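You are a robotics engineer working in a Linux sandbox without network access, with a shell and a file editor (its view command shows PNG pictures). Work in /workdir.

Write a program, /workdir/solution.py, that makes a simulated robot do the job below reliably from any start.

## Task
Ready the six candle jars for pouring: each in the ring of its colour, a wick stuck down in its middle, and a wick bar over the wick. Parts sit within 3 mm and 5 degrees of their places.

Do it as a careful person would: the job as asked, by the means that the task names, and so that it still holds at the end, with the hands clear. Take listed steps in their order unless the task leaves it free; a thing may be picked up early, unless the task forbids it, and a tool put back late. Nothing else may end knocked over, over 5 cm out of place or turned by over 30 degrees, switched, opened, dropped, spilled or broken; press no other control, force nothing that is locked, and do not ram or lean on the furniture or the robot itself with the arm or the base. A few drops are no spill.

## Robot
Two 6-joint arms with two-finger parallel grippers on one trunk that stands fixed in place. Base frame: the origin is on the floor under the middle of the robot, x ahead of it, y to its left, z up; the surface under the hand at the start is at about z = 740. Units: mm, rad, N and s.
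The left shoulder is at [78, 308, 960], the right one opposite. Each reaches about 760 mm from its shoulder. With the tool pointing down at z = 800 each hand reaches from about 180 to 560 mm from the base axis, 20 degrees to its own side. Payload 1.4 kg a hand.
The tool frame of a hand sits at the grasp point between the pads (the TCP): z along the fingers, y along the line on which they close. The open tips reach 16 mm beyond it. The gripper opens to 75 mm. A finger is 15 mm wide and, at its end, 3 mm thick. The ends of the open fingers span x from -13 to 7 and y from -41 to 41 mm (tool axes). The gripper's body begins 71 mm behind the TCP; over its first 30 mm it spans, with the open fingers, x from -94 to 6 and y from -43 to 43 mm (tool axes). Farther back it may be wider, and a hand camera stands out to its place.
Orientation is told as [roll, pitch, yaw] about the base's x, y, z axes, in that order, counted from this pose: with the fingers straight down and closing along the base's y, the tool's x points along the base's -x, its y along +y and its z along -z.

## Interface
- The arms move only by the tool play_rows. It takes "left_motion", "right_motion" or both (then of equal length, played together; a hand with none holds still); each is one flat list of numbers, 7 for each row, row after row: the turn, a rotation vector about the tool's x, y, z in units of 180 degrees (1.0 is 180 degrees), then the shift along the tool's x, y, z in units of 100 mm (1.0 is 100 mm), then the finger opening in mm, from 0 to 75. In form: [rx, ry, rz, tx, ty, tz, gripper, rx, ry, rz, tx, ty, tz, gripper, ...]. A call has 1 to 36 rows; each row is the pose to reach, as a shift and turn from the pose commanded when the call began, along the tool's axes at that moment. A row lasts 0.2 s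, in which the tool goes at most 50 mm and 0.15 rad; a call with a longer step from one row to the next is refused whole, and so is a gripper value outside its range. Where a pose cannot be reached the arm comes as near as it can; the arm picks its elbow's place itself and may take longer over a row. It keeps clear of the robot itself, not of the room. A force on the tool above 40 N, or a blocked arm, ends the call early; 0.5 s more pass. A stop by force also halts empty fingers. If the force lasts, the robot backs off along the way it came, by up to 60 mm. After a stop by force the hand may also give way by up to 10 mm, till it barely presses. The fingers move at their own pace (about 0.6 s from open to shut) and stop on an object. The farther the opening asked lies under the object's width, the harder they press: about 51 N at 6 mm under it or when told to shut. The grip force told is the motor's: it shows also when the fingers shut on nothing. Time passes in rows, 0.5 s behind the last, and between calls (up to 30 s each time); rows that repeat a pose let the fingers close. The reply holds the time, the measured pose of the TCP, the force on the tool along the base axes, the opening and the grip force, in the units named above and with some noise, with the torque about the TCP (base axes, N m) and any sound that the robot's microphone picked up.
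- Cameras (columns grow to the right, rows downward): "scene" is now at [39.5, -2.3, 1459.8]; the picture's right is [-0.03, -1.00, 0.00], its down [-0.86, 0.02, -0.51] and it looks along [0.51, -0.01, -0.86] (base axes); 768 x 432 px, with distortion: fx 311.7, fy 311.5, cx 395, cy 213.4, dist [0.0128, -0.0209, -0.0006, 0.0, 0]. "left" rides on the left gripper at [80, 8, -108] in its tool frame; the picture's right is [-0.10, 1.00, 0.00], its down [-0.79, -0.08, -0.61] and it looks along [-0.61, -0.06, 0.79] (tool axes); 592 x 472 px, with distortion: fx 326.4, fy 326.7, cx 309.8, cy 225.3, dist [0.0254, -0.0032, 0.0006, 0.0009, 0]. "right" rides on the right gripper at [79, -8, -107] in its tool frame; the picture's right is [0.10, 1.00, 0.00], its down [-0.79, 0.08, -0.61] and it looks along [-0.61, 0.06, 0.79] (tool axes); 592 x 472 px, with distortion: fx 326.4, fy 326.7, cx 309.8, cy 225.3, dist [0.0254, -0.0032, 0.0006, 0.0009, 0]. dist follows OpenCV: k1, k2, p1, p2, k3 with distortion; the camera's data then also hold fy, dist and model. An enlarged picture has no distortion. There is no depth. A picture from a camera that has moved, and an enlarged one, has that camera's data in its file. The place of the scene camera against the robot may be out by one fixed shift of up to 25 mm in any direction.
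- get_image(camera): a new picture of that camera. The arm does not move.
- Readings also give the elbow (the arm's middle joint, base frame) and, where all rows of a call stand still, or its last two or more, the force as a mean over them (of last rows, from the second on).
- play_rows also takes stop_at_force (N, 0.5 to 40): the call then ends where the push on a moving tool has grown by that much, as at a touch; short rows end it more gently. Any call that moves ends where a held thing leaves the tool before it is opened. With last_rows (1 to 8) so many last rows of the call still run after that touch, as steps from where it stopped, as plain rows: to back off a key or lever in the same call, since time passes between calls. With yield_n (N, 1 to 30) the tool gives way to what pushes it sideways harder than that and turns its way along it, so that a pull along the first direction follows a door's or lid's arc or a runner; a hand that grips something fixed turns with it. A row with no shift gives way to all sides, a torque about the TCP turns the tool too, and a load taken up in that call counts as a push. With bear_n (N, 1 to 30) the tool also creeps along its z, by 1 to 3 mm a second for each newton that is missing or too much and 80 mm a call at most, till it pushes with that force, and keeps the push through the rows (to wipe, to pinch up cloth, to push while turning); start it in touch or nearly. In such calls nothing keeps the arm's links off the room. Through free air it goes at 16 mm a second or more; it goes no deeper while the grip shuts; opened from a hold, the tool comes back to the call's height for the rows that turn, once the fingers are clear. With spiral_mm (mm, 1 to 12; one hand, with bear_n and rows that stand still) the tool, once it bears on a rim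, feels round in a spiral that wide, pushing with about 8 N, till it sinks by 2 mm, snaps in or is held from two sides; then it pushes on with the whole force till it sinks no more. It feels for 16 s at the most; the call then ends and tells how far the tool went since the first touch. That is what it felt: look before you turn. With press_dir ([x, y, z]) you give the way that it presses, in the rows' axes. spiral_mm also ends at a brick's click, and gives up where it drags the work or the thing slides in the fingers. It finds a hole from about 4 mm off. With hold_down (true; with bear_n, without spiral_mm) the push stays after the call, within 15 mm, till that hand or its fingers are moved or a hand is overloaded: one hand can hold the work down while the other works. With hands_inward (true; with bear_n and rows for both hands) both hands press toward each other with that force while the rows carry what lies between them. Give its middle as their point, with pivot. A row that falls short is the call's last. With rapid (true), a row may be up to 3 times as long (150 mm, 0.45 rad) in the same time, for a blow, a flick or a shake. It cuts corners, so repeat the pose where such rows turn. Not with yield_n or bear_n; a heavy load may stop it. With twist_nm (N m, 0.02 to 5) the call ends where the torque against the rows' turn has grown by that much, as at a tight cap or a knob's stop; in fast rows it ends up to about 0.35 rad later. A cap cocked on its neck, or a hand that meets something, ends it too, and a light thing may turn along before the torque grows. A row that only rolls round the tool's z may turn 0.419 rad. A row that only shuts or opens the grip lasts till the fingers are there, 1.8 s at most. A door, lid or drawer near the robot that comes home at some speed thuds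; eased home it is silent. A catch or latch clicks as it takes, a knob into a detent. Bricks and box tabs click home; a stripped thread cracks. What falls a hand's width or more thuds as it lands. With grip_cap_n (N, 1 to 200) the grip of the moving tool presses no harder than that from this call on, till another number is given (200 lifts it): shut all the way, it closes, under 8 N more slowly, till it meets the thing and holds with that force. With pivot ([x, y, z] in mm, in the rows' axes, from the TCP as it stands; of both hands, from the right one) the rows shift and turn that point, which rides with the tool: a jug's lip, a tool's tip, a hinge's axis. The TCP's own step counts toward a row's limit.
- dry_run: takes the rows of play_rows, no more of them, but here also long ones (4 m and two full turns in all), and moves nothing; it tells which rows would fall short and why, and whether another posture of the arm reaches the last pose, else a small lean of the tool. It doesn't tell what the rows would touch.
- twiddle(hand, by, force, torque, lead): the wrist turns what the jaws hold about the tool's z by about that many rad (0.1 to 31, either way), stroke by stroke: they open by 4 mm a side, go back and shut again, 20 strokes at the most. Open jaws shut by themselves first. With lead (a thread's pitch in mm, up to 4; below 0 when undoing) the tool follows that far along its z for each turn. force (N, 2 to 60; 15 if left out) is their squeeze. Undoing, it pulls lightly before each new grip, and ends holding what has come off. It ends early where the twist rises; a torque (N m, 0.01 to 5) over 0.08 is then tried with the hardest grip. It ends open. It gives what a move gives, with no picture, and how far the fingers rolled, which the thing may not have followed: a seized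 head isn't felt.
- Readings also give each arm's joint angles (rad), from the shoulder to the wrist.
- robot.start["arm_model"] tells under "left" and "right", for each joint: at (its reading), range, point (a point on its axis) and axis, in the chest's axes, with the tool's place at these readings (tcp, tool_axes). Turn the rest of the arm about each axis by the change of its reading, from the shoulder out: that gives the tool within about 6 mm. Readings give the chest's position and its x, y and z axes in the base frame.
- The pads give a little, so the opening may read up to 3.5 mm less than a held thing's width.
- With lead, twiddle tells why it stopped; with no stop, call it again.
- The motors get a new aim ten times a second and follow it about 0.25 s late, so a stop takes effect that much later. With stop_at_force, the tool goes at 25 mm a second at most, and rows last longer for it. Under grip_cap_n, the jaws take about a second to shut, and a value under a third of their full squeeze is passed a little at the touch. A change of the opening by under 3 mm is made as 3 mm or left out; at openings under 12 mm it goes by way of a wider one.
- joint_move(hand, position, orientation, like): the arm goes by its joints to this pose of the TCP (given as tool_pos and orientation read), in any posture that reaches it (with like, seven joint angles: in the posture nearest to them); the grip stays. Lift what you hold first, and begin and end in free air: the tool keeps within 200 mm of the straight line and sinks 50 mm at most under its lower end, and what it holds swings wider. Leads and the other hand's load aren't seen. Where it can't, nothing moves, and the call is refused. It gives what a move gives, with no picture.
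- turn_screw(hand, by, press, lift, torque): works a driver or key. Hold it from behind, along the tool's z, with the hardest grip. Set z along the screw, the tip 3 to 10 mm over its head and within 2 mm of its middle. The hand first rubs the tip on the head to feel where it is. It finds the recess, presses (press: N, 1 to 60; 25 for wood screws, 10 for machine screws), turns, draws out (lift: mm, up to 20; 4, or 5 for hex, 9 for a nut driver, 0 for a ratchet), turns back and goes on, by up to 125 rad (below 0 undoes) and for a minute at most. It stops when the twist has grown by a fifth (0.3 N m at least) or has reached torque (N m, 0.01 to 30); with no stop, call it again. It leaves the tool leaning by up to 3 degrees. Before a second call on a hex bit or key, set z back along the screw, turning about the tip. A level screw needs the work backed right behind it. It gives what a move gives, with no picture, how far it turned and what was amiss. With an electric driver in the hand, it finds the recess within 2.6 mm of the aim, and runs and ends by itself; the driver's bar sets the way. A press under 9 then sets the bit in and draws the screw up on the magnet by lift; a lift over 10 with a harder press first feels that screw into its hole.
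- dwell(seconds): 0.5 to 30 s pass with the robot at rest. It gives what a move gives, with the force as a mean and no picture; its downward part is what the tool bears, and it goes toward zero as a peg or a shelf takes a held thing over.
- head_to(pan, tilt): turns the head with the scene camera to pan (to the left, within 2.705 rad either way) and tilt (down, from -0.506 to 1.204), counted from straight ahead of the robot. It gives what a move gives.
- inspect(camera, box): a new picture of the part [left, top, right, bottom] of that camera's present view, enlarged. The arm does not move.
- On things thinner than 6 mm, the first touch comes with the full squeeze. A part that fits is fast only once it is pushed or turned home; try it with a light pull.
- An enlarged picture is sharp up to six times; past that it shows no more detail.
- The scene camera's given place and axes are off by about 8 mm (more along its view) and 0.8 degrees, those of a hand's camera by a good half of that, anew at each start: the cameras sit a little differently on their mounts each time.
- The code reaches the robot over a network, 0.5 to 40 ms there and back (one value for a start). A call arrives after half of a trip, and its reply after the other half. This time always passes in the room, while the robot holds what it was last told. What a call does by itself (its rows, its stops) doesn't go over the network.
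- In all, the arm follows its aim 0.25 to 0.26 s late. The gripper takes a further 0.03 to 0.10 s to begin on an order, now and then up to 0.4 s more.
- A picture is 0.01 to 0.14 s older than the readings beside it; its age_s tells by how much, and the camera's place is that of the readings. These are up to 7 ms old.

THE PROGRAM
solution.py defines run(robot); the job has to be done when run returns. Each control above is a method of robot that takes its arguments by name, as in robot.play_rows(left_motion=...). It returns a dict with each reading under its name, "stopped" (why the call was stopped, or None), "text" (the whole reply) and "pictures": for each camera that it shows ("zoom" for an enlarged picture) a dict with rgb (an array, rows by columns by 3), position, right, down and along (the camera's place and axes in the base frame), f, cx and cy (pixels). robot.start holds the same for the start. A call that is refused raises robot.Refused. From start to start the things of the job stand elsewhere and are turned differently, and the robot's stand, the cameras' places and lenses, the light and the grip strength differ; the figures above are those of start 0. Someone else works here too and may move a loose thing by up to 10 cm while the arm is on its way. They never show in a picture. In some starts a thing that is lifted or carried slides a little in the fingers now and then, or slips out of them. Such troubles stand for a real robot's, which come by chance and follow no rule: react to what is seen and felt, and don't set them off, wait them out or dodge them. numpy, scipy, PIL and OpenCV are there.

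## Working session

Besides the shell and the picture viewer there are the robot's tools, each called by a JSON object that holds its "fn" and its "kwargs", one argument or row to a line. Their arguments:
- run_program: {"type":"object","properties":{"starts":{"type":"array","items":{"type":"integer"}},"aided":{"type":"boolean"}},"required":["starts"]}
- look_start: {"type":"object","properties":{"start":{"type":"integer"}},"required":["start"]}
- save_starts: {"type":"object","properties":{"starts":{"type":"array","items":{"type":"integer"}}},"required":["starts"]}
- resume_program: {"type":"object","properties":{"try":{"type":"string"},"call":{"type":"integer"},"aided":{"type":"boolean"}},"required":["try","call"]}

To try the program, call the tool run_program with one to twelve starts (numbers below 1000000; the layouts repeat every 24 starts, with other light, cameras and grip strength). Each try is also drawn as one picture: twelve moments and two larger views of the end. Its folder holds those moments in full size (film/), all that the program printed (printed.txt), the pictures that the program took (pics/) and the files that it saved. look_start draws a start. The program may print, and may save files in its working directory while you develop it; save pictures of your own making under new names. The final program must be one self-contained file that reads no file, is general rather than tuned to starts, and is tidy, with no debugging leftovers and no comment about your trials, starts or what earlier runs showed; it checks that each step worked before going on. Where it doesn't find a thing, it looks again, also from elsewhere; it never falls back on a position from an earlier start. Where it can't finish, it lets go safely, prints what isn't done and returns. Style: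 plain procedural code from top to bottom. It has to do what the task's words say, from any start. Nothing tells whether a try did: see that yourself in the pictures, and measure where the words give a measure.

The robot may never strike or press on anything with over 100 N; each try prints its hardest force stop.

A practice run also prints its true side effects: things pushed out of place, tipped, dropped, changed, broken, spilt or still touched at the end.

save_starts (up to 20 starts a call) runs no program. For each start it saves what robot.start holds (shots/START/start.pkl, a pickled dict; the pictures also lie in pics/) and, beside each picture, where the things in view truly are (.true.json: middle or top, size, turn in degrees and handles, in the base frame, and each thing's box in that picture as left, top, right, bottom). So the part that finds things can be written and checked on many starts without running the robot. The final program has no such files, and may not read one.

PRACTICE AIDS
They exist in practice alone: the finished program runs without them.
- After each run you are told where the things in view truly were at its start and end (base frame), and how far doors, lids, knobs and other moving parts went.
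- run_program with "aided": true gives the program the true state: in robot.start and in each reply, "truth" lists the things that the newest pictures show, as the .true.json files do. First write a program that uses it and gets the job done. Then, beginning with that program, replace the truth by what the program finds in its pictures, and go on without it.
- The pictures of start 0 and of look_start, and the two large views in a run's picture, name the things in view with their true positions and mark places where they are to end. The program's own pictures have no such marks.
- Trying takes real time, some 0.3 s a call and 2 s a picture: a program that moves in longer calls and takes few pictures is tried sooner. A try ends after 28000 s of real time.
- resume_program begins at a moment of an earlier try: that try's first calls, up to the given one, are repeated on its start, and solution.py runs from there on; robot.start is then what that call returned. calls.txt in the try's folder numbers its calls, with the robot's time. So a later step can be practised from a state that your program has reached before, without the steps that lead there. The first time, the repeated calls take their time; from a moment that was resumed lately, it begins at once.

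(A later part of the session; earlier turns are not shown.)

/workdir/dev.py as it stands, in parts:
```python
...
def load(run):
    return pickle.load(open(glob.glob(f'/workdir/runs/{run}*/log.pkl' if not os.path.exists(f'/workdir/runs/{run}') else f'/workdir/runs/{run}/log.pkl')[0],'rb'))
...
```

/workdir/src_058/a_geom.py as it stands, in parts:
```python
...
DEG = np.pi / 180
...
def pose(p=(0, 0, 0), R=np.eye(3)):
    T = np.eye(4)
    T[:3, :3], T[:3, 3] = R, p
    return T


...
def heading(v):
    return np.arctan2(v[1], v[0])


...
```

```bash
cd /workdir && cat src/b_shapes.py && cat src/e_scene.py
```

```text
# ---------------------------------------------------------------- shapes
# A part's origin is the middle of its underside, the board's and the card's the middle of its top.

TABLE = 740.0
BOARD_HALF, BOARD_TOP = np.array([95.0, 140.0]), 760.0
CARD_HALF, CARD_TOP = np.array([95.0, 55.0]), 745.0
RINGS = np.array([[x, y, 0] for x in (46.0, -46.0) for y in (92.0, 0.0, -92.0)])
RING_OUTER, POCKET_RADIUS, POCKET_DEPTH = 37.0, 29.0, 8.0
JAR_RADIUS, JAR_BORE, JAR_HEIGHT, JAR_FLOOR = 28.0, 25.0, 60.0, 6.0
TAB_RADIUS, TAB_HEIGHT, WICK_RADIUS, WICK_HEIGHT = 10.0, 1.9, 1.4, 88.0
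BAR_HALF, BAR_HEIGHT, BOSS_HALF, BOSS_HEIGHT = np.array([38.0, 8.5]), 14.0, np.array([22.0, 8.5]), 4.0
SLOT_HALF = np.array([8.0, 3.5])
JAR_FLANK, JAR_FOOT = (26.9, 27.8), 26.0


def circle(radius, z, count):
    a = (np.arange(count) + 0.5) * 2 * np.pi / count
    return np.c_[radius * np.cos(a), radius * np.sin(a), np.full(count, z)]


def prism(radius, low, high, count=16):
    return np.vstack([circle(radius, low, count), circle(radius, high, count)])


def block(half, low, high):
    return np.array([[x * half[0], y * half[1], z] for x in (-1, 1) for y in (-1, 1) for z in (low, high)])


# The corners of each shape's convex pieces.
PIECES = {
    "jar": [prism(JAR_RADIUS, 0, JAR_HEIGHT, 24)],
    "wick": [prism(TAB_RADIUS, 0, TAB_HEIGHT, 12), prism(WICK_RADIUS, 0, WICK_HEIGHT, 4)],
    "bar": [block(BAR_HALF, BOSS_HEIGHT, BAR_HEIGHT), block(BOSS_HALF, 0, BOSS_HEIGHT)],
}


def hand_pieces(hand, width):
    """Both fingers, the gripper's body, its motor, the camera's stalk and the camera, in tool axes."""
    profile = [(6, 16, 2.5), (-3, 15, 2.5), (6, 0, 5), (-18, 0, 5), (6, -64, 26), (-60, -44, 12), (-80, -64, 12)]
    fingers = [np.array([[x, side * (width / 2 + t), z] for x, z, thick in profile for t in (0, thick)])
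               for side in (-1, 1)]
    y = 8 * SIDE[hand]
    camera = np.array([[x, y + t, z] for x, z in ((100, -124), (86, -106), (66, -120), (84, -138)) for t in (-14, 14)])
    return fingers + [block((50, 43), -95, -58) + [-44, 0, 0], prism(30, -190, -93, 8) + [-44, 0, 0],
                      block((45, 10), -132, -116) + [30, y, 0], camera]


def skin(pieces, spacing):
    """Points all over the faces of convex pieces."""
    points = []
    for corners in pieces:
        for a, b, c in corners[ConvexHull(corners).simplices]:
            count = int(max(np.linalg.norm([b - a, c - a, c - b], axis=1)) / spacing) + 1
            i, j = np.triu_indices(count + 1)
            points.append(a + np.outer(count - j, b - a) / count + np.outer(i, c - a) / count)
    points = np.vstack(list(pieces) + points)
    return points[np.unique(np.round(points / spacing), axis=0, return_index=True)[1]]


@lru_cache(None)
def part_skin(kind):
    return skin(PIECES[kind], 5.0)


@lru_cache(None)
def hand_skin(hand, width):
    """Points on the fingers, and on the rest of the hand."""
    pieces = hand_pieces(hand, width)
    return skin(pieces[:2], 4.0), skin(pieces[2:], 6.0)


def round_edge(radius, z, up, outward, eye, count):
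    """Points and tangents of the circle between a flat face (up: +-1) and a round one (outward: +-1)."""
    points, radial = circle(radius, z, count), circle(1, 0, count)
    view = unit(eye - points)
    seen = (up * view[:, 2] > 0.03) | ((outward > 0) & ((radial * view).sum(1) > 0.1))
    return points[seen], np.cross(EZ, radial)[seen]


def straight_edge(a, b, spacing=3.0):
    count = max(3, int(np.linalg.norm(b - a) / spacing))
    return a + np.outer((np.arange(count) + 1) / (count + 1), b - a), np.tile(unit(b - a), (count, 1))


def flanks(radii, low, high, eye, spacing=3.0):
    """The two lines along which a round body stands out against its background."""
    spread = np.arccos(min(1.0, radii[1] / np.hypot(eye[0], eye[1])))
    sides = [rz(heading(eye) + side * spread)[:, 0] for side in (-1, 1)]
    return [straight_edge(radii[0] * side + low * EZ, radii[1] * side + high * EZ, spacing) for side in sides]


def block_edges(half, low, high, eye, top_only=False):
    corners = block(half, low, high)
    facing = [[eye[k] < corners[0, k] - 3, eye[k] > corners[7, k] + 3] for k in range(3)]
    edges = []
    for i in range(8):
        bits = (i >> 2, i >> 1 & 1, i & 1)
        for k in range(3):
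            if not bits[k] and any(facing[m][bits[m]] for m in range(3) if m != k):
                if not top_only or (bits[2] and facing[2][1]):
                    edges.append(straight_edge(corners[i], corners[i + (4 >> k)], min(3.0, half[0] / 3)))
    return edges


def outline(kind, eye):
    """Points and tangents of the edges that a shape shows to an eye, all in the shape's own axes."""
    if kind == "jar":
        edges = [round_edge(JAR_RADIUS, JAR_HEIGHT, 1, 1, eye, 48), round_edge(JAR_BORE, JAR_HEIGHT, 1, -1, eye, 48),
                 round_edge(JAR_FOOT, 0, -1, 1, eye, 36)] + flanks(JAR_FLANK, 0, JAR_HEIGHT, eye)
    elif kind == "wick":
        edges = [round_edge(TAB_RADIUS, TAB_HEIGHT, 1, 1, eye, 32), round_edge(TAB_RADIUS, 0, -1, 1, eye, 24)]
        edges += flanks((WICK_RADIUS, WICK_RADIUS), 10, WICK_HEIGHT - 2, eye)
    elif kind == "wick end":
        edges = flanks((WICK_RADIUS, WICK_RADIUS), WICK_HEIGHT - 22, WICK_HEIGHT - 2, eye, 1.5)
    elif kind == "bar":
        edges = block_edges(BAR_HALF, BOSS_HEIGHT, BAR_HEIGHT, eye) + block_edges(SLOT_HALF, 0, BAR_HEIGHT, eye, True)
    elif kind == "card":
        edges = block_edges(CARD_HALF, TABLE - CARD_TOP, 0, eye, True)
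    elif kind == "ring":
        edges = [round_edge(RING_OUTER, 0, 1, -1, eye, 48), round_edge(POCKET_RADIUS, 0, 1, -1, eye, 48)]
    else:
        rings = [(middle, outline("ring", eye - middle)) for middle in RINGS]
        edges = [(points[::2] + middle, tangents[::2]) for middle, (points, tangents) in rings]
    return np.vstack([e[0] for e in edges]), np.vstack([e[1] for e in edges])


# Obstacles are upright columns. Their footprint is what lies within thickness of the line that runs
# round a rectangle at the distance radius: a box, a disc or a ring.

def column(T, top, half=(0, 0), thickness=0.0, radius=0.0):
    return [T[0, 3], T[1, 3], heading(T[:3, 0]), half[0], half[1], thickness, radius, top]


def plan_distances(columns, points):
    """Seen from above, how far each point (across) is from each column (down)."""
    x, y, yaw, half_x, half_y, thickness, radius, _ = np.array(columns).T[..., None]
    dx, dy, c, s = points[:, 0] - x, points[:, 1] - y, np.cos(yaw), np.sin(yaw)
    u, v = np.maximum(np.abs(c * dx + s * dy) - half_x, 0), np.maximum(np.abs(c * dy - s * dx) - half_y, 0)
    return np.maximum(np.abs(np.sqrt(u * u + v * v) - radius) - thickness, 0)


def clearance(columns, points, enough=20.0):
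    """The least distance of these points from the columns, up to enough."""
    columns, centre = np.array(columns), points.mean(0)
    spread = np.linalg.norm(points[:, :2] - centre[:2], axis=1).max()
    near = plan_distances(columns, centre[None])[:, 0] < spread + enough
    near &= columns[:, -1] > points[:, 2].min() - enough
    if not near.any():
        return enough
    columns = columns[near]
    points = points[points[:, 2] < columns[:, -1].max() + enough]
    above = np.maximum(points[:, 2] - columns[:, -1:], 0)
    return min(enough, np.sqrt(np.min(plan_distances(columns, points) ** 2 + above ** 2)))


def columns_of(kind, T):
    """A part as obstacles."""
    z = T[2, 3]
    if kind == "jar" and lean(T) < 5 * DEG:
        return [column(T, z + JAR_HEIGHT, thickness=(JAR_RADIUS - JAR_BORE) / 2, radius=(JAR_RADIUS + JAR_BORE) / 2)]
    if kind == "wick" and lean(T) < 5 * DEG:
        return [column(T, z + TAB_HEIGHT, thickness=TAB_RADIUS), column(T, z + WICK_HEIGHT, thickness=WICK_RADIUS)]
    corners = apply(T, np.vstack(PIECES[kind]))
    centre, size, turn = cv2.minAreaRect(corners[:, :2].astype(np.float32))
    return [column(pose([*centre, 0], rz(turn * DEG)), corners[:, 2].max(), np.array(size) / 2)]

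# ---------------------------------------------------------------- finding things on the table

KINDS = ("jar", "wick", "bar")
HEIGHT = {"jar": JAR_HEIGHT, "wick": WICK_HEIGHT, "bar": BAR_HEIGHT}
SEAT_HEIGHT = {"jar": -POCKET_DEPTH, "wick": JAR_FLOOR - POCKET_DEPTH, "bar": JAR_HEIGHT - POCKET_DEPTH - BOSS_HEIGHT}
LEAST_SUPPORT = {"jar": 0.5, "lying jar": 0.7, "wick": 0.55, "bar": 0.6}
LEAST_APART = {"jar": 50.0, "wick": 15.0, "bar": 15.0}
SEAT_LEEWAY = {"jar": ((2, 2, 2), (1.5, 1.5, 0)), "wick": ((0, 2, 0), (0, 0, 0)), "bar": ((2, 2, 1), (1, 1, 5))}
STEADY_LEEWAY = {"jar": ((2, 2, 2), (0.1, 0.1, 0))}
STRAY_LEEWAY = {"jar": ((4, 4, 3), (4, 4, 0)), "wick": ((7, 7, 0), (0, 0, 0)), "bar": ((6, 6, 3), (4, 4, 15))}
SHIFT_ALLOWED, TURN_ALLOWED = 3.0, 5 * DEG
SEATED_SUPPORT = {"jar": 0.45, "wick": 0.3, "bar": 0.45}
PERCH = 5 * DEG
CAUGHT = 1.4 * DEG  # a jar that leans by more hangs on the edge of its pocket
MOST_LOOKS = 3
MOST_MISSES = 3
TALL = 1100.0
ON_SIDE = pose(JAR_FLANK[0] * EZ, rx(89.1 * DEG))  # a jar that lies, against the ground under its closed end
ON_MOUTH = pose(JAR_HEIGHT * EZ, rx(np.pi))


def seat(scene, kind, ring):
    """The pose in which a part is to end; a bar lies along the board's long side."""
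    return scene.board @ pose(RINGS[ring] + SEAT_HEIGHT[kind] * EZ, rz(np.pi / 2))


def make_thing(kind, T, ring=None, merit=0.0):
    """A part: the ring that it is at, whether it sits well there (None: in doubt), and the rings that it suits."""
    return SimpleNamespace(kind=kind, pose=T, ring=ring, good=None, stuck=False, rings=range(len(RINGS)), looks=0,
                           unseen=0, merit=merit)


def middle(thing):
    return apply(thing.pose, [0, 0, HEIGHT[thing.kind] / 2])


def is_lying(T):
    return 45 * DEG < lean(T) < 135 * DEG


def is_standing(T):
    return lean(T) < 45 * DEG


def end_for_end(T):
    """The pose of a lying jar with its mouth at the other end."""
    return T @ inv(ON_SIDE) @ pose([0, -JAR_HEIGHT, 0], rz(np.pi)) @ ON_SIDE


def floors(scene):
    """What parts can rest on, besides the table."""
    return [column(scene.board, BOARD_TOP, BOARD_HALF)] + [column(T, CARD_TOP, CARD_HALF) for T in scene.cards]


def grounded(scene, places):
    """These places, set down on what lies under them."""
    tops = np.where(plan_distances(floors(scene), places) == 0, np.array(floors(scene))[:, -1:], TABLE)
    return np.c_[places[:, :2], tops.max(0)]


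def scene_view(scene, picture):
    view = make_view(picture)
    view.camera = view.given @ scene.camera_error
    log_view(view, ("scene", pack(picture), view.camera))  # DEV
    return view


def zoom_on(scene, points):
    """An enlarged view from the scene camera that takes in these points."""
    full = np.array(scene.overview.masked.shape[::-1])
    pixels = project(scene.overview, points)
    size = full * np.clip(np.max(np.ptp(pixels, axis=0) / full), 1 / 6, 0.9)
    low = np.clip((pixels.min(0) + pixels.max(0) - size) / 2, 0, full - size - 1)
    box = [int(v) for v in (*low, *(low + size))]
    return scene_view(scene, scene.robot.inspect(camera="scene", box=box)["pictures"]["zoom"])


def tint(scene, colours):
    """Colours without their brightness and the camera's cast: red against green, and yellow against blue."""
    r, g, b = np.moveaxis(np.log(colours + 4) - np.log(scene.grey), -1, 0)
    return np.stack([(r - g) / 1.4, (r + g - 2 * b) / 2.4], -1)


def colours_at(view, points):
    return sample(view.rgb, project(view, points))


def tint_at(scene, view, points):
    return np.median(tint(scene, colours_at(view, points)), axis=0)


def find_board(scene):
    """Finds the board, which fixes the world, and the scene camera's true place against it."""
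    for pan in (0.0, 0.25, -0.25):
        scene.robot.head_to(pan=pan, tilt=0.98)
        scene.camera_error = pose()
        view = scene.overview = scene_view(scene, scene.robot.get_image(camera="scene")["pictures"]["scene"])
        places, turns = grid((350, -400), (700, 400), 4.0, BOARD_TOP), [rz(yaw * DEG) for yaw in (-6, 0, 6)]
        rough = best_matches(view, "board", places, turns, 1)[0]
        rough = fit(view, "board", rough, leeway((4, 4, 10), (0, 0, 4 * DEG))).pose
        scene.board = shifted(rough, (BOARD_TOP - rough[2, 3]) * EZ)
        close = zoom_on(scene, apply(rough, block(BOARD_HALF + 10, 0, 0)))
        seen = fit(close, "board", rough, swivel(close, rough, 5.0, 0.7 * DEG))
        if seen.support > 0.7:
            scene.camera_error = inv(close.given) @ scene.board @ inv(seen.pose) @ close.given
            view.camera, close.camera = view.given @ scene.camera_error, close.given @ scene.camera_error
            table = apply(scene.board, grid((-280, -400), (200, 400), 10.0, TABLE - BOARD_TOP))
            scene.grey = np.median(colours_at(view, table), axis=0)
            band = circle((RING_OUTER + POCKET_RADIUS) / 2, 0, 24)
            scene.ring_tints = np.array([tint_at(scene, close, apply(scene.board, band + ring)) for ring in RINGS])
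            return
    raise Trouble("the board was not found")


def find_poster(scene):
    """The poster, as an obstacle: the foot of the large light patch behind the board."""
    low = scene.board[:2, 3] + [BOARD_HALF[0] + 20, -450]
    places = grid(low, low + [280, 900], 2.0, TABLE)
    light = colours_at(scene.overview, places.reshape(-1, len(np.unique(places[:, 0])), 3)).min(2)
    mask = cv2.morphologyEx(np.uint8(light > np.percentile(light, [25, 95]).mean()), cv2.MORPH_CLOSE, np.ones((3, 3)))
    cv2.drawContours(mask, cv2.findContours(mask, cv2.RETR_EXTERNAL, cv2.CHAIN_APPROX_SIMPLE)[0], -1, 1, -1)
    mask = cv2.morphologyEx(mask, cv2.MORPH_OPEN, cv2.getStructuringElement(cv2.MORPH_ELLIPSE, (15, 15)))
    patches = cv2.findContours(mask, cv2.RETR_EXTERNAL, cv2.CHAIN_APPROX_SIMPLE)[0]
    if not patches:
        return []
    corners = low + 2.0 * cv2.convexHull(max(patches, key=cv2.contourArea))[:, 0] - scene.overview.camera[:2, 3]
    sides = np.roll(corners, 1, axis=0) - corners
    front = sides[np.argmax(np.abs(sides[:, 1]) * (corners[:, 0] < corners[:, 0].min() + 60))]
    axes = pose(scene.overview.camera[:3, 3], rz(wrap(heading(front) - np.pi / 2, np.pi)))
    x, y = (corners @ axes[:2, :2]).T
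    y *= x.min() / x
    return [column(axes @ pose([x.min() + 100, (y.min() + y.max()) / 2, 0]), TALL, (100, np.ptp(y) / 2 + 10))]


def find_card(scene, views):
    """The card on which the wicks stand: where it last was, else anywhere."""
    guesses = scene.cards
    for afresh in (False, True):
        if afresh:
            places = grid((200, -650), (700, 650), 5.0, CARD_TOP)
            shade = tint(scene, colours_at(scene.overview, places))
            places = places[(shade[:, 1] - shade[:, 0] > 0.06) & (plan_distances(floors(scene)[:1], places)[0] > 50)]
            guesses = best_matches(scene.overview, "card", places, [rz(yaw * DEG) for yaw in range(0, 180, 4)], 2)
        for seen in (fit(view, "card", T, leeway((3, 3, 0), (0, 0, 2 * DEG))) for T in guesses for view in views):
            if seen.support * seen.count > 110:
                return [seen.pose]
    return []


def best_matches(view, kind, places, turns, count):
    """The poses, apart from each other, at which a view looks most like this shape."""
    if len(places) == 0:
        return []
    scores = scan(view, kind, turns, places)
    best, found = scores.max(0), []
    for _ in range(count):
        k = best.argmax()
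        found.append(pose(places[k], turns[scores[:, k].argmax()]))
        best[np.linalg.norm(places - places[k], axis=1) < 20] = -1
    return found


def busy_places(scene, view, mark):
    """The places on the table over which, at the offset mark, the view shows edges of something unknown."""
    places = grounded(scene, grid((150, -760), (820, 760), 3.0, 0.0))
    busy = cv2.GaussianBlur(np.hypot(view.edges[..., 0], view.edges[..., 1]), (0, 0), 3)
    busy *= 1 - covering(view, scene.things)
    shown = [sample(busy, project(view, part + mark)) for part in np.array_split(places, 8)]
    places = places[np.concatenate(shown) > 0.22]
    return places[plan_distances(scene.poster, places)[0] > 0] if scene.poster else places


def candidates(scene, view, kind):
    """The poses in which things of this kind may be; after a setback with a jar, one may lie or stand on its mouth."""
    mark = {"jar": [JAR_BORE, 0, JAR_HEIGHT], "wick": [0, 0, 10], "bar": [0, 0, BAR_HEIGHT]}[kind]
    turns = [rz(yaw * DEG) for yaw in range(0, 180, 10 if kind == "bar" else 180)]
    found = best_matches(view, kind, busy_places(scene, view, mark), turns, 10)
    if kind == "jar" and scene.tries["setback", kind]:
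        turns = [rz(yaw * DEG) @ ON_SIDE[:3, :3] for yaw in range(0, 360, 10)]
        lying = best_matches(view, kind, busy_places(scene, view, 2 * ON_SIDE[:3, 3]) + ON_SIDE[:3, 3], turns, 3)
        found += [T @ ON_MOUTH for T in found] + lying + [end_for_end(T) for T in lying]
    return found


def covering(view, things):
    return cover(view, [apply(thing.pose, piece) for thing in things for piece in PIECES[thing.kind]], 2)


def in_front(view, things, T):
    """Mask of those things that are nearer to the camera than T, seen from above."""
    def distance(place):
        return np.linalg.norm((place - view.camera)[:2, 3])
    return covering(view, [thing for thing in things if distance(thing.pose) < distance(T) - 15])


def stands_out(view, T, hidden):
    """Whether a wick at T shows as a line that differs alike from what is on either side of it."""
    points, tangents = straight_edge(10 * EZ, WICK_HEIGHT * EZ)
    points = apply(T, points)
    across = 2.4 * WICK_RADIUS * unit(np.cross(T[:3, 2], T[:3, 3] - view.camera[:3, 3]))
    left, centre, right = (colours_at(view, points + side * across) for side in (-1, 0, 1))
    shown = sample(hidden, project(view, points)) == 0
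    return shown.any() and np.mean(((centre - left) * (centre - right)).sum(1)[shown] > view.noise ** 2) > 0.5


def by_tip(view, T, hidden):
    """A wick at T, moved along the line of sight to where the stroke that it draws in the picture ends."""
    rises = np.arange(-12, 7, 0.2)
    points = apply(T, np.outer(WICK_HEIGHT + rises, EZ))
    if sample(1 - (hidden | view.masked), project(view, points)).min() < 1:
        return T
    sight = apply(T, WICK_HEIGHT * EZ) - view.camera[:3, 3]
    across = 2 * WICK_RADIUS * unit(np.cross(EZ, sight))
    left, centre, right = (colours_at(view, points + side * across) for side in (-1, 0, 1))
    own = np.median(centre[rises < -7], axis=0)
    likeness = np.linalg.norm(centre - (left + right) / 2, axis=1) - np.linalg.norm(centre - own, axis=1)
    slope = min(2.0, np.hypot(sight[0], sight[1]) / abs(sight[2]))
    return shifted(T, rises[np.cumsum(likeness).argmax()] * slope * unit(sight * [1, 1, 0]))


def misses_at(scene, T):
    """How often a hand has found nothing at this place."""
    return sum(np.linalg.norm((T - other)[:3, 3]) < 8 for other in scene.misses)


def jar_rings(scene, view, T):
    """The rings that have the colour of a jar at T; none if the view shows no jar this way round. It is grey inside."""
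    eye = apply(inv(T), view.camera[:3, 3])
    mouth = eye[2] > JAR_HEIGHT / 2
    rim = (JAR_RADIUS + JAR_BORE) / 2 if mouth else JAR_FOOT - 3
    shade, centre = (tint_at(scene, view, apply(T, circle(radius, mouth * JAR_HEIGHT, 32))) for radius in (rim, 10))
    if not is_standing(T):
        flank = JAR_FLANK[0] * unit(eye * [1, 1, 0]) + np.outer(range(10, 51, 5), EZ)
        shade = max(shade, tint_at(scene, view, apply(T, flank)), key=np.linalg.norm)
    contrast, hues = np.linalg.norm(centre - shade) / (np.linalg.norm(shade) + 1e-6), unit(scene.ring_tints)
    wrong_end = abs(unit(eye - mouth * JAR_HEIGHT * EZ)[2]) > 0.25 and (contrast < 0.35 if mouth else contrast > 0.6)
    if wrong_end or np.linalg.norm(shade) < 0.06:
        return []
    return np.flatnonzero(hues @ hues[np.argmax(hues @ shade)] > 0.9)


def recognise(scene, view, kind, T, leniency=0.0, shift=(3, 3, 0)):
    """The loose thing of this kind that the view shows near T, or None."""
    hidden = in_front(view, scene.things, T)
    seen = fit(view, kind, T, leeway(shift, (0, 0, 4 * DEG * (kind == "bar" or is_lying(T)))), hidden)
    thing = make_thing(kind, seen.pose, merit=seen.support ** 2 * np.sqrt(seen.count))
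    thing.support = seen.support  # DEV
    if seen.count < 20 or seen.support < LEAST_SUPPORT["lying jar" if is_lying(T) else kind] - leniency:
        return None
    if kind == "jar":
        thing.rings = jar_rings(scene, view, seen.pose)
        return thing if len(thing.rings) else None
    if kind == "bar":
        shade = tint_at(scene, view, apply(seen.pose, [[x, 0, BAR_HEIGHT] for x in (-30, -20, 20, 30)]))
        return thing if shade[1] - shade[0] > 0.04 and shade[0] > -0.1 else None
    return thing if stands_out(view, seen.pose, hidden | view.masked) else None


def jar_wall(view, T):
    """Mask of what a jar hides of its inside."""
    mouth = cover(view, [apply(T, circle(JAR_BORE - 2, JAR_HEIGHT, 24))], 0)
    return cover(view, [apply(T, PIECES["jar"][0])], 0) & (1 - mouth)


def pocket_edge(view, T):
    """Mask of where the board hides the foot of a seated jar."""
    mouth = cover(view, [apply(T, circle(POCKET_RADIUS, POCKET_DEPTH, 24))], 0)
    return cover(view, [apply(T, circle(POCKET_RADIUS, 0, 24))], 2) & (1 - mouth)


def of_kind(scene, kind):
    return [thing for thing in scene.things if thing.kind == kind]


def seated(scene, kind, ring):
    return next((thing for thing in of_kind(scene, kind) if thing.ring == ring), None)


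def stack(scene, ring):
    """The parts that are at a ring, from the lowest up."""
    return list(filter(None, (seated(scene, kind, ring) for kind in KINDS)))


def perched_bar(view, level, hidden, otherwise):
    """The pose of a bar with one end of its boss on the jar's rim, if that fits the view better than a level one."""
    fits = [fit(view, "bar", level @ pose(abs(end) * BOSS_HEIGHT / 2 * EZ, ry(end * PERCH)),
                leeway((2, 2, 0.2), (0, 0, 3 * DEG)), hidden) for end in (0, -1, 1)]
    best = max(fits, key=lambda seen: seen.support)
    note("perch", view, *[seen.support for seen in fits])  # DEV
    return best.pose if best.support > fits[0].support + 0.025 else otherwise


def see_seated(scene, view, kind, ring, T, leeways=SEAT_LEEWAY):
    """The pose, near T, in which a view shows a part at its ring, or None.

    The leeway is told along the line of sight, across it and upward: a view hardly shows how far away a wick is.
    """
    shape, bar = kind, seated(scene, "bar", ring)
    hidden = in_front(view, scene.things, T)
    if kind == "jar":
        hidden |= covering(view, [bar] if bar else []) | pocket_edge(view, T)
    elif kind == "wick" and (bar or leeways is SEAT_LEEWAY):
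        shape = "wick end"
    elif kind == "wick":
        hidden |= jar_wall(view, shifted(T, -JAR_FLOOR * EZ))
    shift, turn = leeways[kind]
    sight = rz(heading((T - view.camera)[:3, 3]))
    seen = fit(view, shape, T, leeway(shift, np.array(turn) * DEG, sight), hidden)
    note("seat", view, shape, T, seen.pose, seen.support, seen.count, ring)  # DEV
    if seen.support < (LEAST_SUPPORT if leeways is STRAY_LEEWAY else SEATED_SUPPORT)[kind]:
        return None
    if kind == "jar" and leeways is SEAT_LEEWAY and lean(seen.pose) < CAUGHT:
        return see_seated(scene, view, kind, ring, upright(seen.pose), STEADY_LEEWAY)
    if kind == "wick" and leeways is STRAY_LEEWAY:
        return by_tip(view, seen.pose, hidden)
    if kind == "bar" and leeways is SEAT_LEEWAY:
        return perched_bar(view, shifted(upright(seen.pose), (T - seen.pose)[2, 3] * EZ), hidden, seen.pose)
    return seen.pose


def see_goal(scene, view, kind, ring):
    """The seat for a part as this view shows it, which takes out the camera's error; None if it is not seen."""
    T = seat(scene, kind, ring)
    if kind == "jar":
        hidden = covering(view, [thing for thing in scene.things if thing.ring is not None])
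        seen = fit(view, "board", scene.board, swivel(view, scene.board, 0.8, 0.2 * DEG), hidden)
        note("board", view, "board", scene.board, seen.pose, seen.support, seen.count)  # DEV
        return pose((seen.pose @ inv(scene.board) @ T)[:3, 3], T[:3, :3]) if seen.support > 0.6 else T
    jar = seat(scene, "jar", ring)
    seen = see_seated(scene, view, "jar", ring, seated(scene, "jar", ring).pose, STEADY_LEEWAY)
    if seen is None:
        return None
    return shifted(T, apply(seen, JAR_HEIGHT * EZ) - apply(jar, JAR_HEIGHT * EZ) - goal_shift(scene, kind, ring))


def goal_shift(scene, kind, ring):
    """Wick and bar go halfway between the middle of the ring and that of the jar, which has a little play in it."""
    if kind == "jar":
        return np.zeros(3)
    return (seated(scene, "jar", ring).pose - seat(scene, "jar", ring))[:3, 3] * [0.5, 0.5, 0]


def measure(scene, view, kind, ring, leeways=SEAT_LEEWAY):
    """A seated part's pose in this view and in the world, and its misfit as a share of what the job allows."""
    goal = see_goal(scene, view, kind, ring)
    if goal is None:
        return None
    error = (goal - seat(scene, kind, ring))[:3, 3] - goal_shift(scene, kind, ring)
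    known = kind == "wick" and leeways is SEAT_LEEWAY
    expected = shifted(seated(scene, kind, ring).pose, error) if known else goal
    seen = see_seated(scene, view, kind, ring, expected, leeways)
    if seen is None:
        return None
    shift = (seen - goal)[:3, 3]
    turn = wrap(heading(seen[:3, 0]) - heading(goal[:3, 0]), np.pi) if kind == "bar" else 0.0
    note("measure", view, kind, ring, None, shift + goal_shift(scene, kind, ring), turn / DEG, lean(seen) / DEG)  # DEV
    misfit = max(np.linalg.norm(shift * [1, 1, 0.6]) / SHIFT_ALLOWED, np.hypot(lean(seen), turn) / TURN_ALLOWED)
    return SimpleNamespace(shown=seen, pose=shifted(seen, -error), goal=goal, misfit=misfit)


def review_seats(scene, view):
    """Puts in doubt those seated parts that the view does not show well in their places."""
    for ring in range(len(RINGS)):
        for thing in stack(scene, ring):
            seen = measure(scene, view, thing.kind, ring)
            if thing.good and thing.looks < MOST_LOOKS and (seen is None or seen.misfit > 0.8):
                thing.good = None


def in_view(view, kind, T):
    pixels = project(view, apply(T, np.vstack(PIECES[kind])))
    return bool(np.all(pixels > 3) and np.all(pixels < np.array(view.masked.shape[::-1]) - 3))


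def is_short(scene, kind):
    """Whether parts of this kind are missing; finds that have failed a hand before do not count."""
    sure = [thing for thing in of_kind(scene, kind) if thing.ring is not None or not misses_at(scene, thing.pose)]
    return len(sure) < len(RINGS)


def is_wanted(scene, thing):
    """Whether a find is of a kind that is short, and is neither known already nor known to be false."""
    gaps = [np.linalg.norm(middle(thing) - middle(other)) for other in of_kind(scene, thing.kind)]
    return (is_short(scene, thing.kind) and min(gaps, default=np.inf) > LEAST_APART[thing.kind]
            and misses_at(scene, thing.pose) < MOST_MISSES)


def finds(scene, view_poses, kind, leniency=0.0):
    """The things of a kind that these views show near these poses."""
    return [recognise(scene, view, kind, T, leniency)
            for view, poses in view_poses for T in poses if in_view(view, kind, T)]


def ranked(scene, found):
    return sorted(filter(None, found), key=lambda thing: -thing.merit / (1 + misses_at(scene, thing.pose)))


def add_loose(scene, found):
    for thing in ranked(scene, found):
        if is_wanted(scene, thing):
            scene.things.append(thing)


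def add_confirmed(scene, found):
    """Adds those finds that a much enlarged view bears out."""
    for rough in ranked(scene, found):
        if is_wanted(scene, rough):
            view = zoom_on(scene, apply(rough.pose, np.vstack(PIECES[rough.kind])))
            thing = recognise(scene, view, rough.kind, rough.pose, 0.12)
            note("confirm", view, rough.kind, rough.pose, thing and thing.pose, thing and thing.support, rough.support)  # DEV
            add_loose(scene, [thing])


def add_fallen_in(scene, view, kind):
    """Adds the wicks or bars that have come down in or on a seated jar."""
    for ring in range(len(RINGS)):
        if is_short(scene, kind) and kind != "jar" and len(stack(scene, ring)) == KINDS.index(kind):
            seen = measure(scene, view, kind, ring, STRAY_LEEWAY)
            if seen and not misses_at(scene, seen.pose):
                scene.things.append(make_thing(kind, seen.pose, ring))


def zoom_on_table(scene, x, y, half):
    return zoom_on(scene, block(half, TABLE, TABLE + JAR_HEIGHT) + [x, scene.board[1, 3] + y, 0])


def survey(scene):
    """Looks the table over with the scene camera: first where things last were, then everywhere."""
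    earlier = [thing for thing in scene.things if thing.ring is None and not misses_at(scene, thing.pose)]
    scene.things = [thing for thing in scene.things if thing.ring is not None]
    close = zoom_on(scene, apply(scene.board, block(BOARD_HALF, 0, 85)))
    review_seats(scene, close)
    views = [zoom_on_table(scene, 510, y, (300, 290)) for y in (250, -230)]
    scene.cards = find_card(scene, views)
    for kind in KINDS:
        places = [thing.pose for thing in earlier if thing.kind == kind]
        add_loose(scene, finds(scene, [(view, places) for view in views], kind))
        add_fallen_in(scene, close, kind)
        if is_short(scene, kind):
            add_confirmed(scene, finds(scene, [(view, candidates(scene, view, kind)) for view in views], kind))
```

```bash
cd /workdir && python3 - <<'E'
import json,glob,numpy as np
d=json.load(open('/workdir/shots/20/pics/000_scene.true.json')); print(str(d)[:500])
for s in range(40):
    seen={}
    for f in glob.glob(f'/workdir/shots/{s}/pics/*.true.json'):
        d=json.load(open(f))
        things=d if isinstance(d,list) else d.get('things',d)
        for t in things:
            if 'bar' in t.get('name',''):
                seen[tuple(int(v) for v in np.round(t['centre']))]=[v for k,v in t.items() if 'turn' in k or 'yaw' in k]
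    far=sorted(((np.linalg.norm(np.array(p)-[60,-300,960]),p,a) for p,a in seen.items()),reverse=True)[:2]
    print(s,len(seen),[(round(d),p,a) for d,p,a in far])
E
cat dev.py | sed -n 30,120p; cat mkfirsts.py; cat runs/049_start20/printed.txt | cut -c1-220 | head -30
```

```text
{'time_s': 0.0, 'things': [{'name': 'candle jar', 'centre': [749.0, 181.0, 770.0], 'size': [56.0, 55.0, 60.0], 'yaw': -61.0, 'tilt': 0, 'foot_top_z': [740.0, 800.0], 'box': [331, 110, 356, 141]}, {'name': 'tabbed wick', 'centre': [303.0, -250.0, 789.0], 'size': [20.0, 20.0, 88.0], 'yaw': -76.0, 'tilt': 0, 'foot_top_z': [745.0, 833.0], 'box': [531, 292, 553, 312]}, {'name': 'wick bar', 'centre': [663.0, -265.0, 747.0], 'size': [76.0, 17.0, 14.0], 'yaw': -83.0, 'tilt': 0, 'foot_top_z': [740.0, 754
0 5 [(665, (656, -503, 747), [-13.0]), (640, (663, -318, 747), [-85.0])]
1 5 [(703, (698, -96, 747), [92.0]), (681, (707, -319, 747), [-27.0])]
2 5 [(682, (703, -222, 747), [-156.0]), (621, (616, -125, 747), [-101.0])]
3 5 [(651, (674, -332, 747), [-17.0]), (587, (600, -210, 747), [-5.0])]
4 5 [(688, (711, -236, 747), [-124.0]), (624, (640, -387, 747), [13.0])]
5 5 [(675, (701, -300, 747), [-17.0]), (650, (667, -207, 747), [77.0])]
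6 4 [(666, (691, -278, 747), [14.0]), (645, (667, -341, 747), [-25.0])]
7 5 [(698, (715, -415, 747), [22.0]), (634, (655, -245, 747), [67.0])]
8 5 [(644, (626, -79, 747), [3.0]), (631, (652, -249, 747), [-9.0])]
9 5 [(643, (628, -88, 747), [42.0]), (616, (620, -157, 747), [-1.0])]
10 5 [(727, (755, -323, 747), [3.0]), (619, (639, -246, 747), [-16.0])]
11 5 [(656, (674, -386, 747), [-129.0]), (641, (634, -489, 747), [4.0])]
12 5 [(698, (721, -226, 747), [16.0]), (610, (614, -158, 747), [9.0])]
13 5 [(690, (672, -64, 747), [101.0]), (653, (663, -168, 747), [8.0])]
14 5 [(678, (684, -144, 747), [1.0]), (637, (651, -408, 747), [5.0])]
15 5 [(632, (651, -232, 747), [39.0]), (604, (617, -399, 747), [-168.0])]
16 5 [(723, (751, -310, 747), [-147.0]), (616, (627, -186, 747), [49.0])]
17 5 [(700, (726, -263, 747), [81.0]), (653, (672, -380, 747), [-90.0])]
18 5 [(697, (714, -186, 747), [3.0]), (661, (658, -114, 747), [115.0])]
19 5 [(748, (773, -227, 747), [-173.0]), (681, (706, -271, 747), [-5.0])]
20 4 [(640, (663, -265, 747), [-83.0]), (548, (563, -340, 747), [-15.0])]
21 5 [(663, (687, -337, 747), [175.0]), (652, (667, -193, 747), [-84.0])]
22 5 [(702, (667, -20, 747), [106.0]), (647, (671, -301, 747), [-13.0])]
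23 5 [(624, (645, -265, 747), [-7.0]), (612, (632, -345, 747), [0.0])]
24 5 [(664, (656, -502, 747), [-13.0]), (640, (663, -318, 747), [-85.0])]
25 5 [(703, (698, -96, 747), [92.0]), (681, (707, -319, 747), [-27.0])]
26 5 [(681, (702, -222, 747), [-156.0]), (621, (616, -125, 747), [-101.0])]
27 5 [(651, (674, -332, 747), [-17.0]), (587, (600, -210, 747), [-5.0])]
28 5 [(688, (711, -236, 747), [-124.0]), (624, (640, -387, 747), [13.0])]
29 5 [(675, (701, -300, 747), [-17.0]), (650, (667, -207, 747), [77.0])]
30 5 [(666, (691, -278, 747), [14.0]), (645, (667, -341, 747), [-25.0])]
31 5 [(698, (715, -415, 747), [22.0]), (634, (655, -245, 747), [67.0])]
32 5 [(644, (626, -79, 747), [3.0]), (631, (652, -249, 747), [-9.0])]
33 5 [(643, (628, -88, 747), [42.0]), (616, (620, -157, 747), [-1.0])]
34 5 [(727, (755, -323, 747), [3.0]), (619, (639, -246, 747), [-16.0])]
35 5 [(656, (674, -386, 747), [-129.0]), (641, (634, -489, 747), [4.0])]
36 5 [(698, (721, -226, 747), [16.0]), (610, (614, -158, 747), [9.0])]
37 5 [(690, (672, -64, 747), [101.0]), (653, (663, -168, 747), [8.0])]
38 5 [(678, (684, -144, 747), [1.0]), (637, (651, -408, 747), [5.0])]
39 5 [(632, (651, -232, 747), [39.0]), (604, (617, -399, 747), [-168.0])]
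    cv2.imwrite(out,np.vstack([np.hstack(cells[i:i+cols]) for i in range(0,len(cells),cols)]))
LOG=[]
def truth(start):
    T={}
    for k in (start%24,start%24+24):
        for f in glob.glob(f'/workdir/shots/{k}/pics/*.true.json'):
            for t in json.load(open(f))['things']: T[(t['name'],tuple(t['centre']))]=t
    return list(T.values())

exec(open('/workdir/devtools.py').read())
NOTES_FILE='/dev/null'
def load(run):
    return pickle.load(open(glob.glob(f'/workdir/runs/{run}*/log.pkl' if not os.path.exists(f'/workdir/runs/{run}') else f'/workdir/runs/{run}/log.pkl')[0],'rb'))
def unpack(p):
    return dict(p,rgb=cv2.imdecode(p['rgb'],1))
def views_of(L): return [e for e in L if e[0] in ('look','scene')]
def get_view(e):
    if e[0]=='scene':
        p=unpack(e[1]); v=make_view(p); v.camera=e[2]
    else:
        p=unpack(e[2]); v=make_view(p); v.camera,v.tool=e[4],e[5]; v.masked=cover(v,[apply(v.tool,x) for x in hand_pieces(e[1],e[6])[:3]])
    v.raw=p['rgb']; return v
def pictures(L,ids,crop=None,scale=2,marks=True):
    V=views_of(L); ims=[]
    for i in ids:
        v=get_view(V[i]); items=[(e[3][0],e[3][2]) for e in L if e[0]=='note' and e[2]==i and len(e[3])>2 and np.shape(e[3][2])==(4,4) and isinstance(e[3][0],str)]
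        if not marks: v.masked[:]=0; items=[]
        im=draw(v,items,scale,crop,raw=v.raw); ims.append((im[::-1,::-1] if V[i][0]=='look' else im,str(i)))
    return ims
def show(run,ids,cols=3,w=520,h=None,crop=None,out='v/a.png',**k):
    sheet(pictures(load(run),ids,crop,**k),out,cols,w,h)

def things_at(L,t):
    now=0; best=None
    for e in L:
        if e[0]=='play': now=e[2]
        if e[0]=='things' and now<=t+0.5: best=e
    return pickle.loads(best[1])
def scene_at(L,t):
    th,board,cards,poster,cals=things_at(L,t)
    arms=[SimpleNamespace(hand=h,calibration=c,slack=0.0,q=None,grip=75.0,hold=None) for h,c in zip(SIDE,cals)]
    for a in arms: a.q=parked(a)
    return SimpleNamespace(things=th,board=board,cards=cards,poster=poster,arms=arms,setbacks=[],misses=[],tries=Counter())
def list_things(L,t,kind=None):
    for x in things_at(L,t)[0]:
        if kind in (None,x.kind): print(x.kind,brief(x.pose),x.ring,x.good,'m%.1f s%.2f'%(x.merit,getattr(x,'support',0)))
def truth_track(L,name,near,r=150):
    now=0; last=None
    for e in L:
        if e[0]=='play': now=e[2]
        if e[0]=='look' and e[7]:
            for t in e[7]:
                if name in t['name'] and t.get('tilt',0)>3: print(now,t['centre'],t['tilt'])
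def first_scene(k):
    F=pickle.load(open('/workdir/firsts2.pkl','rb'))
    if k in F: return scene_at([('things',F[k])],1e9)
    s=scene_at([('things',pickle.load(open('/workdir/firsts.pkl','rb'))[k])],1e9); s.poster=[list(s.poster[0])]; s.poster[0][0]=s.board[0,3]+305; s.poster[0][4]=220; return s
def fill(s,kinds=KINDS[:2]):
    s.things=[t for t in s.things if t.kind not in kinds]
    for kind in kinds:
        for r in range(6):
            t=make_thing(kind,seat(s,kind,r),r); t.good=True; s.things.append(t)
from dev import *
F=pickle.load(open('firsts.pkl','rb')); N={}
for f in sorted(glob.glob('runs/0[4-9]*_start*/log.pkl')):
    run=f.split('/')[1]; n=int(run[:3]); k=int(run.split('start')[1])%24
    if n<46 or n==49: continue
    L=load(run); e=next((e for e in L if e[0]=='things'),None)
    if e is None or not views_of(L): continue
    th=pickle.loads(e[1])
    if len(th[0])>=17 and all(t.ring is None for t in th[0]): N[k]=(run,e[1])
    elif len(th[3]): old=pickle.loads(F[k]); d=(old[1]-th[1])[:2,3]; p=list(th[3][0]); p[0]+=d[0]; p[1]+=d[1]; old[3]=[p]; N.setdefault(k,(run+'p',pickle.dumps(old)))
for k in range(24):
    if k not in N:
        g=glob.glob('runs/049_start%d/log.pkl'%k)
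        if g:
            th=pickle.loads(next(e for e in load('049_start%d'%k) if e[0]=='things')[1]); old=pickle.loads(F[k]); d=(old[1]-th[1])[:2,3]; p=list(th[3][0]); p[0]+=d[0]; p[1]+=d[1]; old[3]=[p]; N[k]=('049p',pickle.dumps(old))
print({k:N[k][0] for k in sorted(N)})
pickle.dump({k:N[k][1] for k in N},open('firsts2.pkl','wb'))
Setback: stopped in row 6 (right hand): the held thing left the tool; the commanded pose is now the measured one.
Setback: the bar does not go over the wick.
Setback: the bar does not go over the wick.
Setback: stopped in row 15 (right hand): the arm was blocked; the commanded pose is now the measured one.
Setback: stopped in row 15 (right hand): the arm was blocked (forearm on something outside); the commanded pose is now the measured one.
Setback: the wick is not seen at its place.
Not done: the bar of ring 6.
```

```bash
cd /workdir && cat > t125.py <<'E'
from dev import *
for run in ('056_start92','049_start20','022_start20'):
    try: L=load(run)
    except Exception as e: print(run,e); continue
    for e in L:
        if e[0]=='things':
            th,board,cards,poster,cals=pickle.loads(e[1]); 
            print(run,board[:3,3],[c[:3].round(1) for c in cals],poster)
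            for t in th:
                if t.kind=='bar': print('  ',t.pose[:3,3],heading(t.pose[:3,0])/DEG)
            break
    seen=set()
    for e in L:
        if e[0]=='look' and e[7]:
            for t in e[7]:
                if 'bar' in t['name'] and t['centre'][0]>700: seen.add((tuple(t['centre']),t['yaw']))
    print(seen)
E
python3 t125.py; python3 - <<'E'
import json
for s in (20,):
    for c in ('scene','left','right'):
        for t in json.load(open(f'/workdir/shots/{s}/pics/000_{c}.true.json'))['things']: print(c,t['name'],t['centre'],t['yaw'])
E
```

```text
056_start92 [ 548.38 -114.18  760.  ] [array([20.4, -1.3,  0.2]), array([ 5.3, -4. ,  3.4])] [[np.float64(857.2060031081735), np.float64(-174.973534390372), np.float64(-0.1682067718570861), 100, np.float64(177.2225555937081), 0.0, 0.0, 1100.0]]
   [ 588.34 -344.1   740.  ] 164.335028757107
   [ 777.79 -568.1   740.  ] 126.92657994117027
   [ 689.67 -270.57  740.  ] 96.57142325492954
   [ 506.36 -512.35  740.  ] 12.78005479036536
   [ 661.6  -450.66  740.  ] 174.29247887233524
   [ 485.71 -437.07  740.  ] -2.3904187753281327
set()
049_start20 [ 493.02 -122.65  760.  ] [array([-37.2,  -9.7,   0.7]), array([-49.2, -13.9,   1. ])] [[np.float64(808.2251739491161), np.float64(-140.1973032428406), np.float64(-0.1610919045375805), 100, np.float64(219.9505251727486), 0.0, 0.0, 1100.0]]
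   [ 534.51 -352.22  740.  ] 164.46479721518952
   [ 635.71 -278.46  740.  ] 96.87459457382195
   [ 725.58 -576.46  740.  ] 127.51264918828883
   [ 432.16 -445.73  740.  ] -2.1752440541620293
   [ 453.24 -521.25  740.  ] 12.968595415447304
   [ 608.24 -458.88  740.  ] 174.46392776029865
set()
022_start20 [ 492.92 -122.71  760.  ] [array([-37.2,  -9.1,  -0.2]), array([-50.4, -14.1,   0.1])] [[np.float64(808.246693052046), np.float64(-139.64309246469085), np.float64(-0.16037544397595058), 100, np.float64(219.625790486711), 0.0, 0.0, 1100.0]]
   [ 533.98 -352.57  740.  ] 164.48210455053362
   [ 724.89 -576.6   740.  ] 127.15561331443338
   [ 452.66 -521.3   740.  ] 12.917758712111684
   [ 634.97 -278.7   740.  ] 96.8938248660819
   [ 431.57 -445.96  740.  ] -2.237725962465245
   [ 607.77 -459.25  740.  ] 174.43988643863048
set()
scene candle jar [749.0, 181.0, 770.0] -61.0
scene tabbed wick [303.0, -250.0, 789.0] -76.0
scene wick bar [663.0, -265.0, 747.0] -83.0
scene candle jar [567.0, 234.0, 770.0] 39.0
scene tabbed wick [317.0, -309.0, 789.0] -76.0
scene wick bar [563.0, -340.0, 747.0] -15.0
scene candle jar [699.0, 390.0, 770.0] -133.0
scene tabbed wick [332.0, -367.0, 789.0] -76.0
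scene wick bar [461.0, -434.0, 747.0] -2.0
scene candle jar [552.0, 114.0, 770.0] 106.0
scene tabbed wick [361.0, -236.0, 789.0] -76.0
scene candle jar [390.0, 411.0, 770.0] 70.0
scene tabbed wick [376.0, -294.0, 789.0] -76.0
scene wick bar [482.0, -509.0, 747.0] 13.0
scene candle jar [335.0, 93.0, 770.0] 114.0
scene tabbed wick [390.0, -352.0, 789.0] -76.0
left candle jar [749.0, 181.0, 770.0] -61.0
left tabbed wick [303.0, -250.0, 789.0] -76.0
left wick bar [663.0, -265.0, 747.0] -83.0
left candle jar [567.0, 234.0, 770.0] 39.0
left tabbed wick [317.0, -309.0, 789.0] -76.0
left wick bar [563.0, -340.0, 747.0] -15.0
left candle jar [699.0, 390.0, 770.0] -133.0
left tabbed wick [332.0, -367.0, 789.0] -76.0
left wick bar [461.0, -434.0, 747.0] -2.0
left candle jar [552.0, 114.0, 770.0] 106.0
left tabbed wick [361.0, -236.0, 789.0] -76.0
left candle jar [390.0, 411.0, 770.0] 70.0
left tabbed wick [376.0, -294.0, 789.0] -76.0
left wick bar [482.0, -509.0, 747.0] 13.0
left candle jar [335.0, 93.0, 770.0] 114.0
left tabbed wick [390.0, -352.0, 789.0] -76.0
right candle jar [749.0, 181.0, 770.0] -61.0
right tabbed wick [303.0, -250.0, 789.0] -76.0
right wick bar [663.0, -265.0, 747.0] -83.0
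right candle jar [567.0, 234.0, 770.0] 39.0
right tabbed wick [317.0, -309.0, 789.0] -76.0
right wick bar [563.0, -340.0, 747.0] -15.0
right candle jar [699.0, 390.0, 770.0] -133.0
right tabbed wick [332.0, -367.0, 789.0] -76.0
right wick bar [461.0, -434.0, 747.0] -2.0
right candle jar [552.0, 114.0, 770.0] 106.0
right tabbed wick [361.0, -236.0, 789.0] -76.0
right candle jar [390.0, 411.0, 770.0] 70.0
right tabbed wick [376.0, -294.0, 789.0] -76.0
right wick bar [482.0, -509.0, 747.0] 13.0
right candle jar [335.0, 93.0, 770.0] 114.0
right tabbed wick [390.0, -352.0, 789.0] -76.0
```

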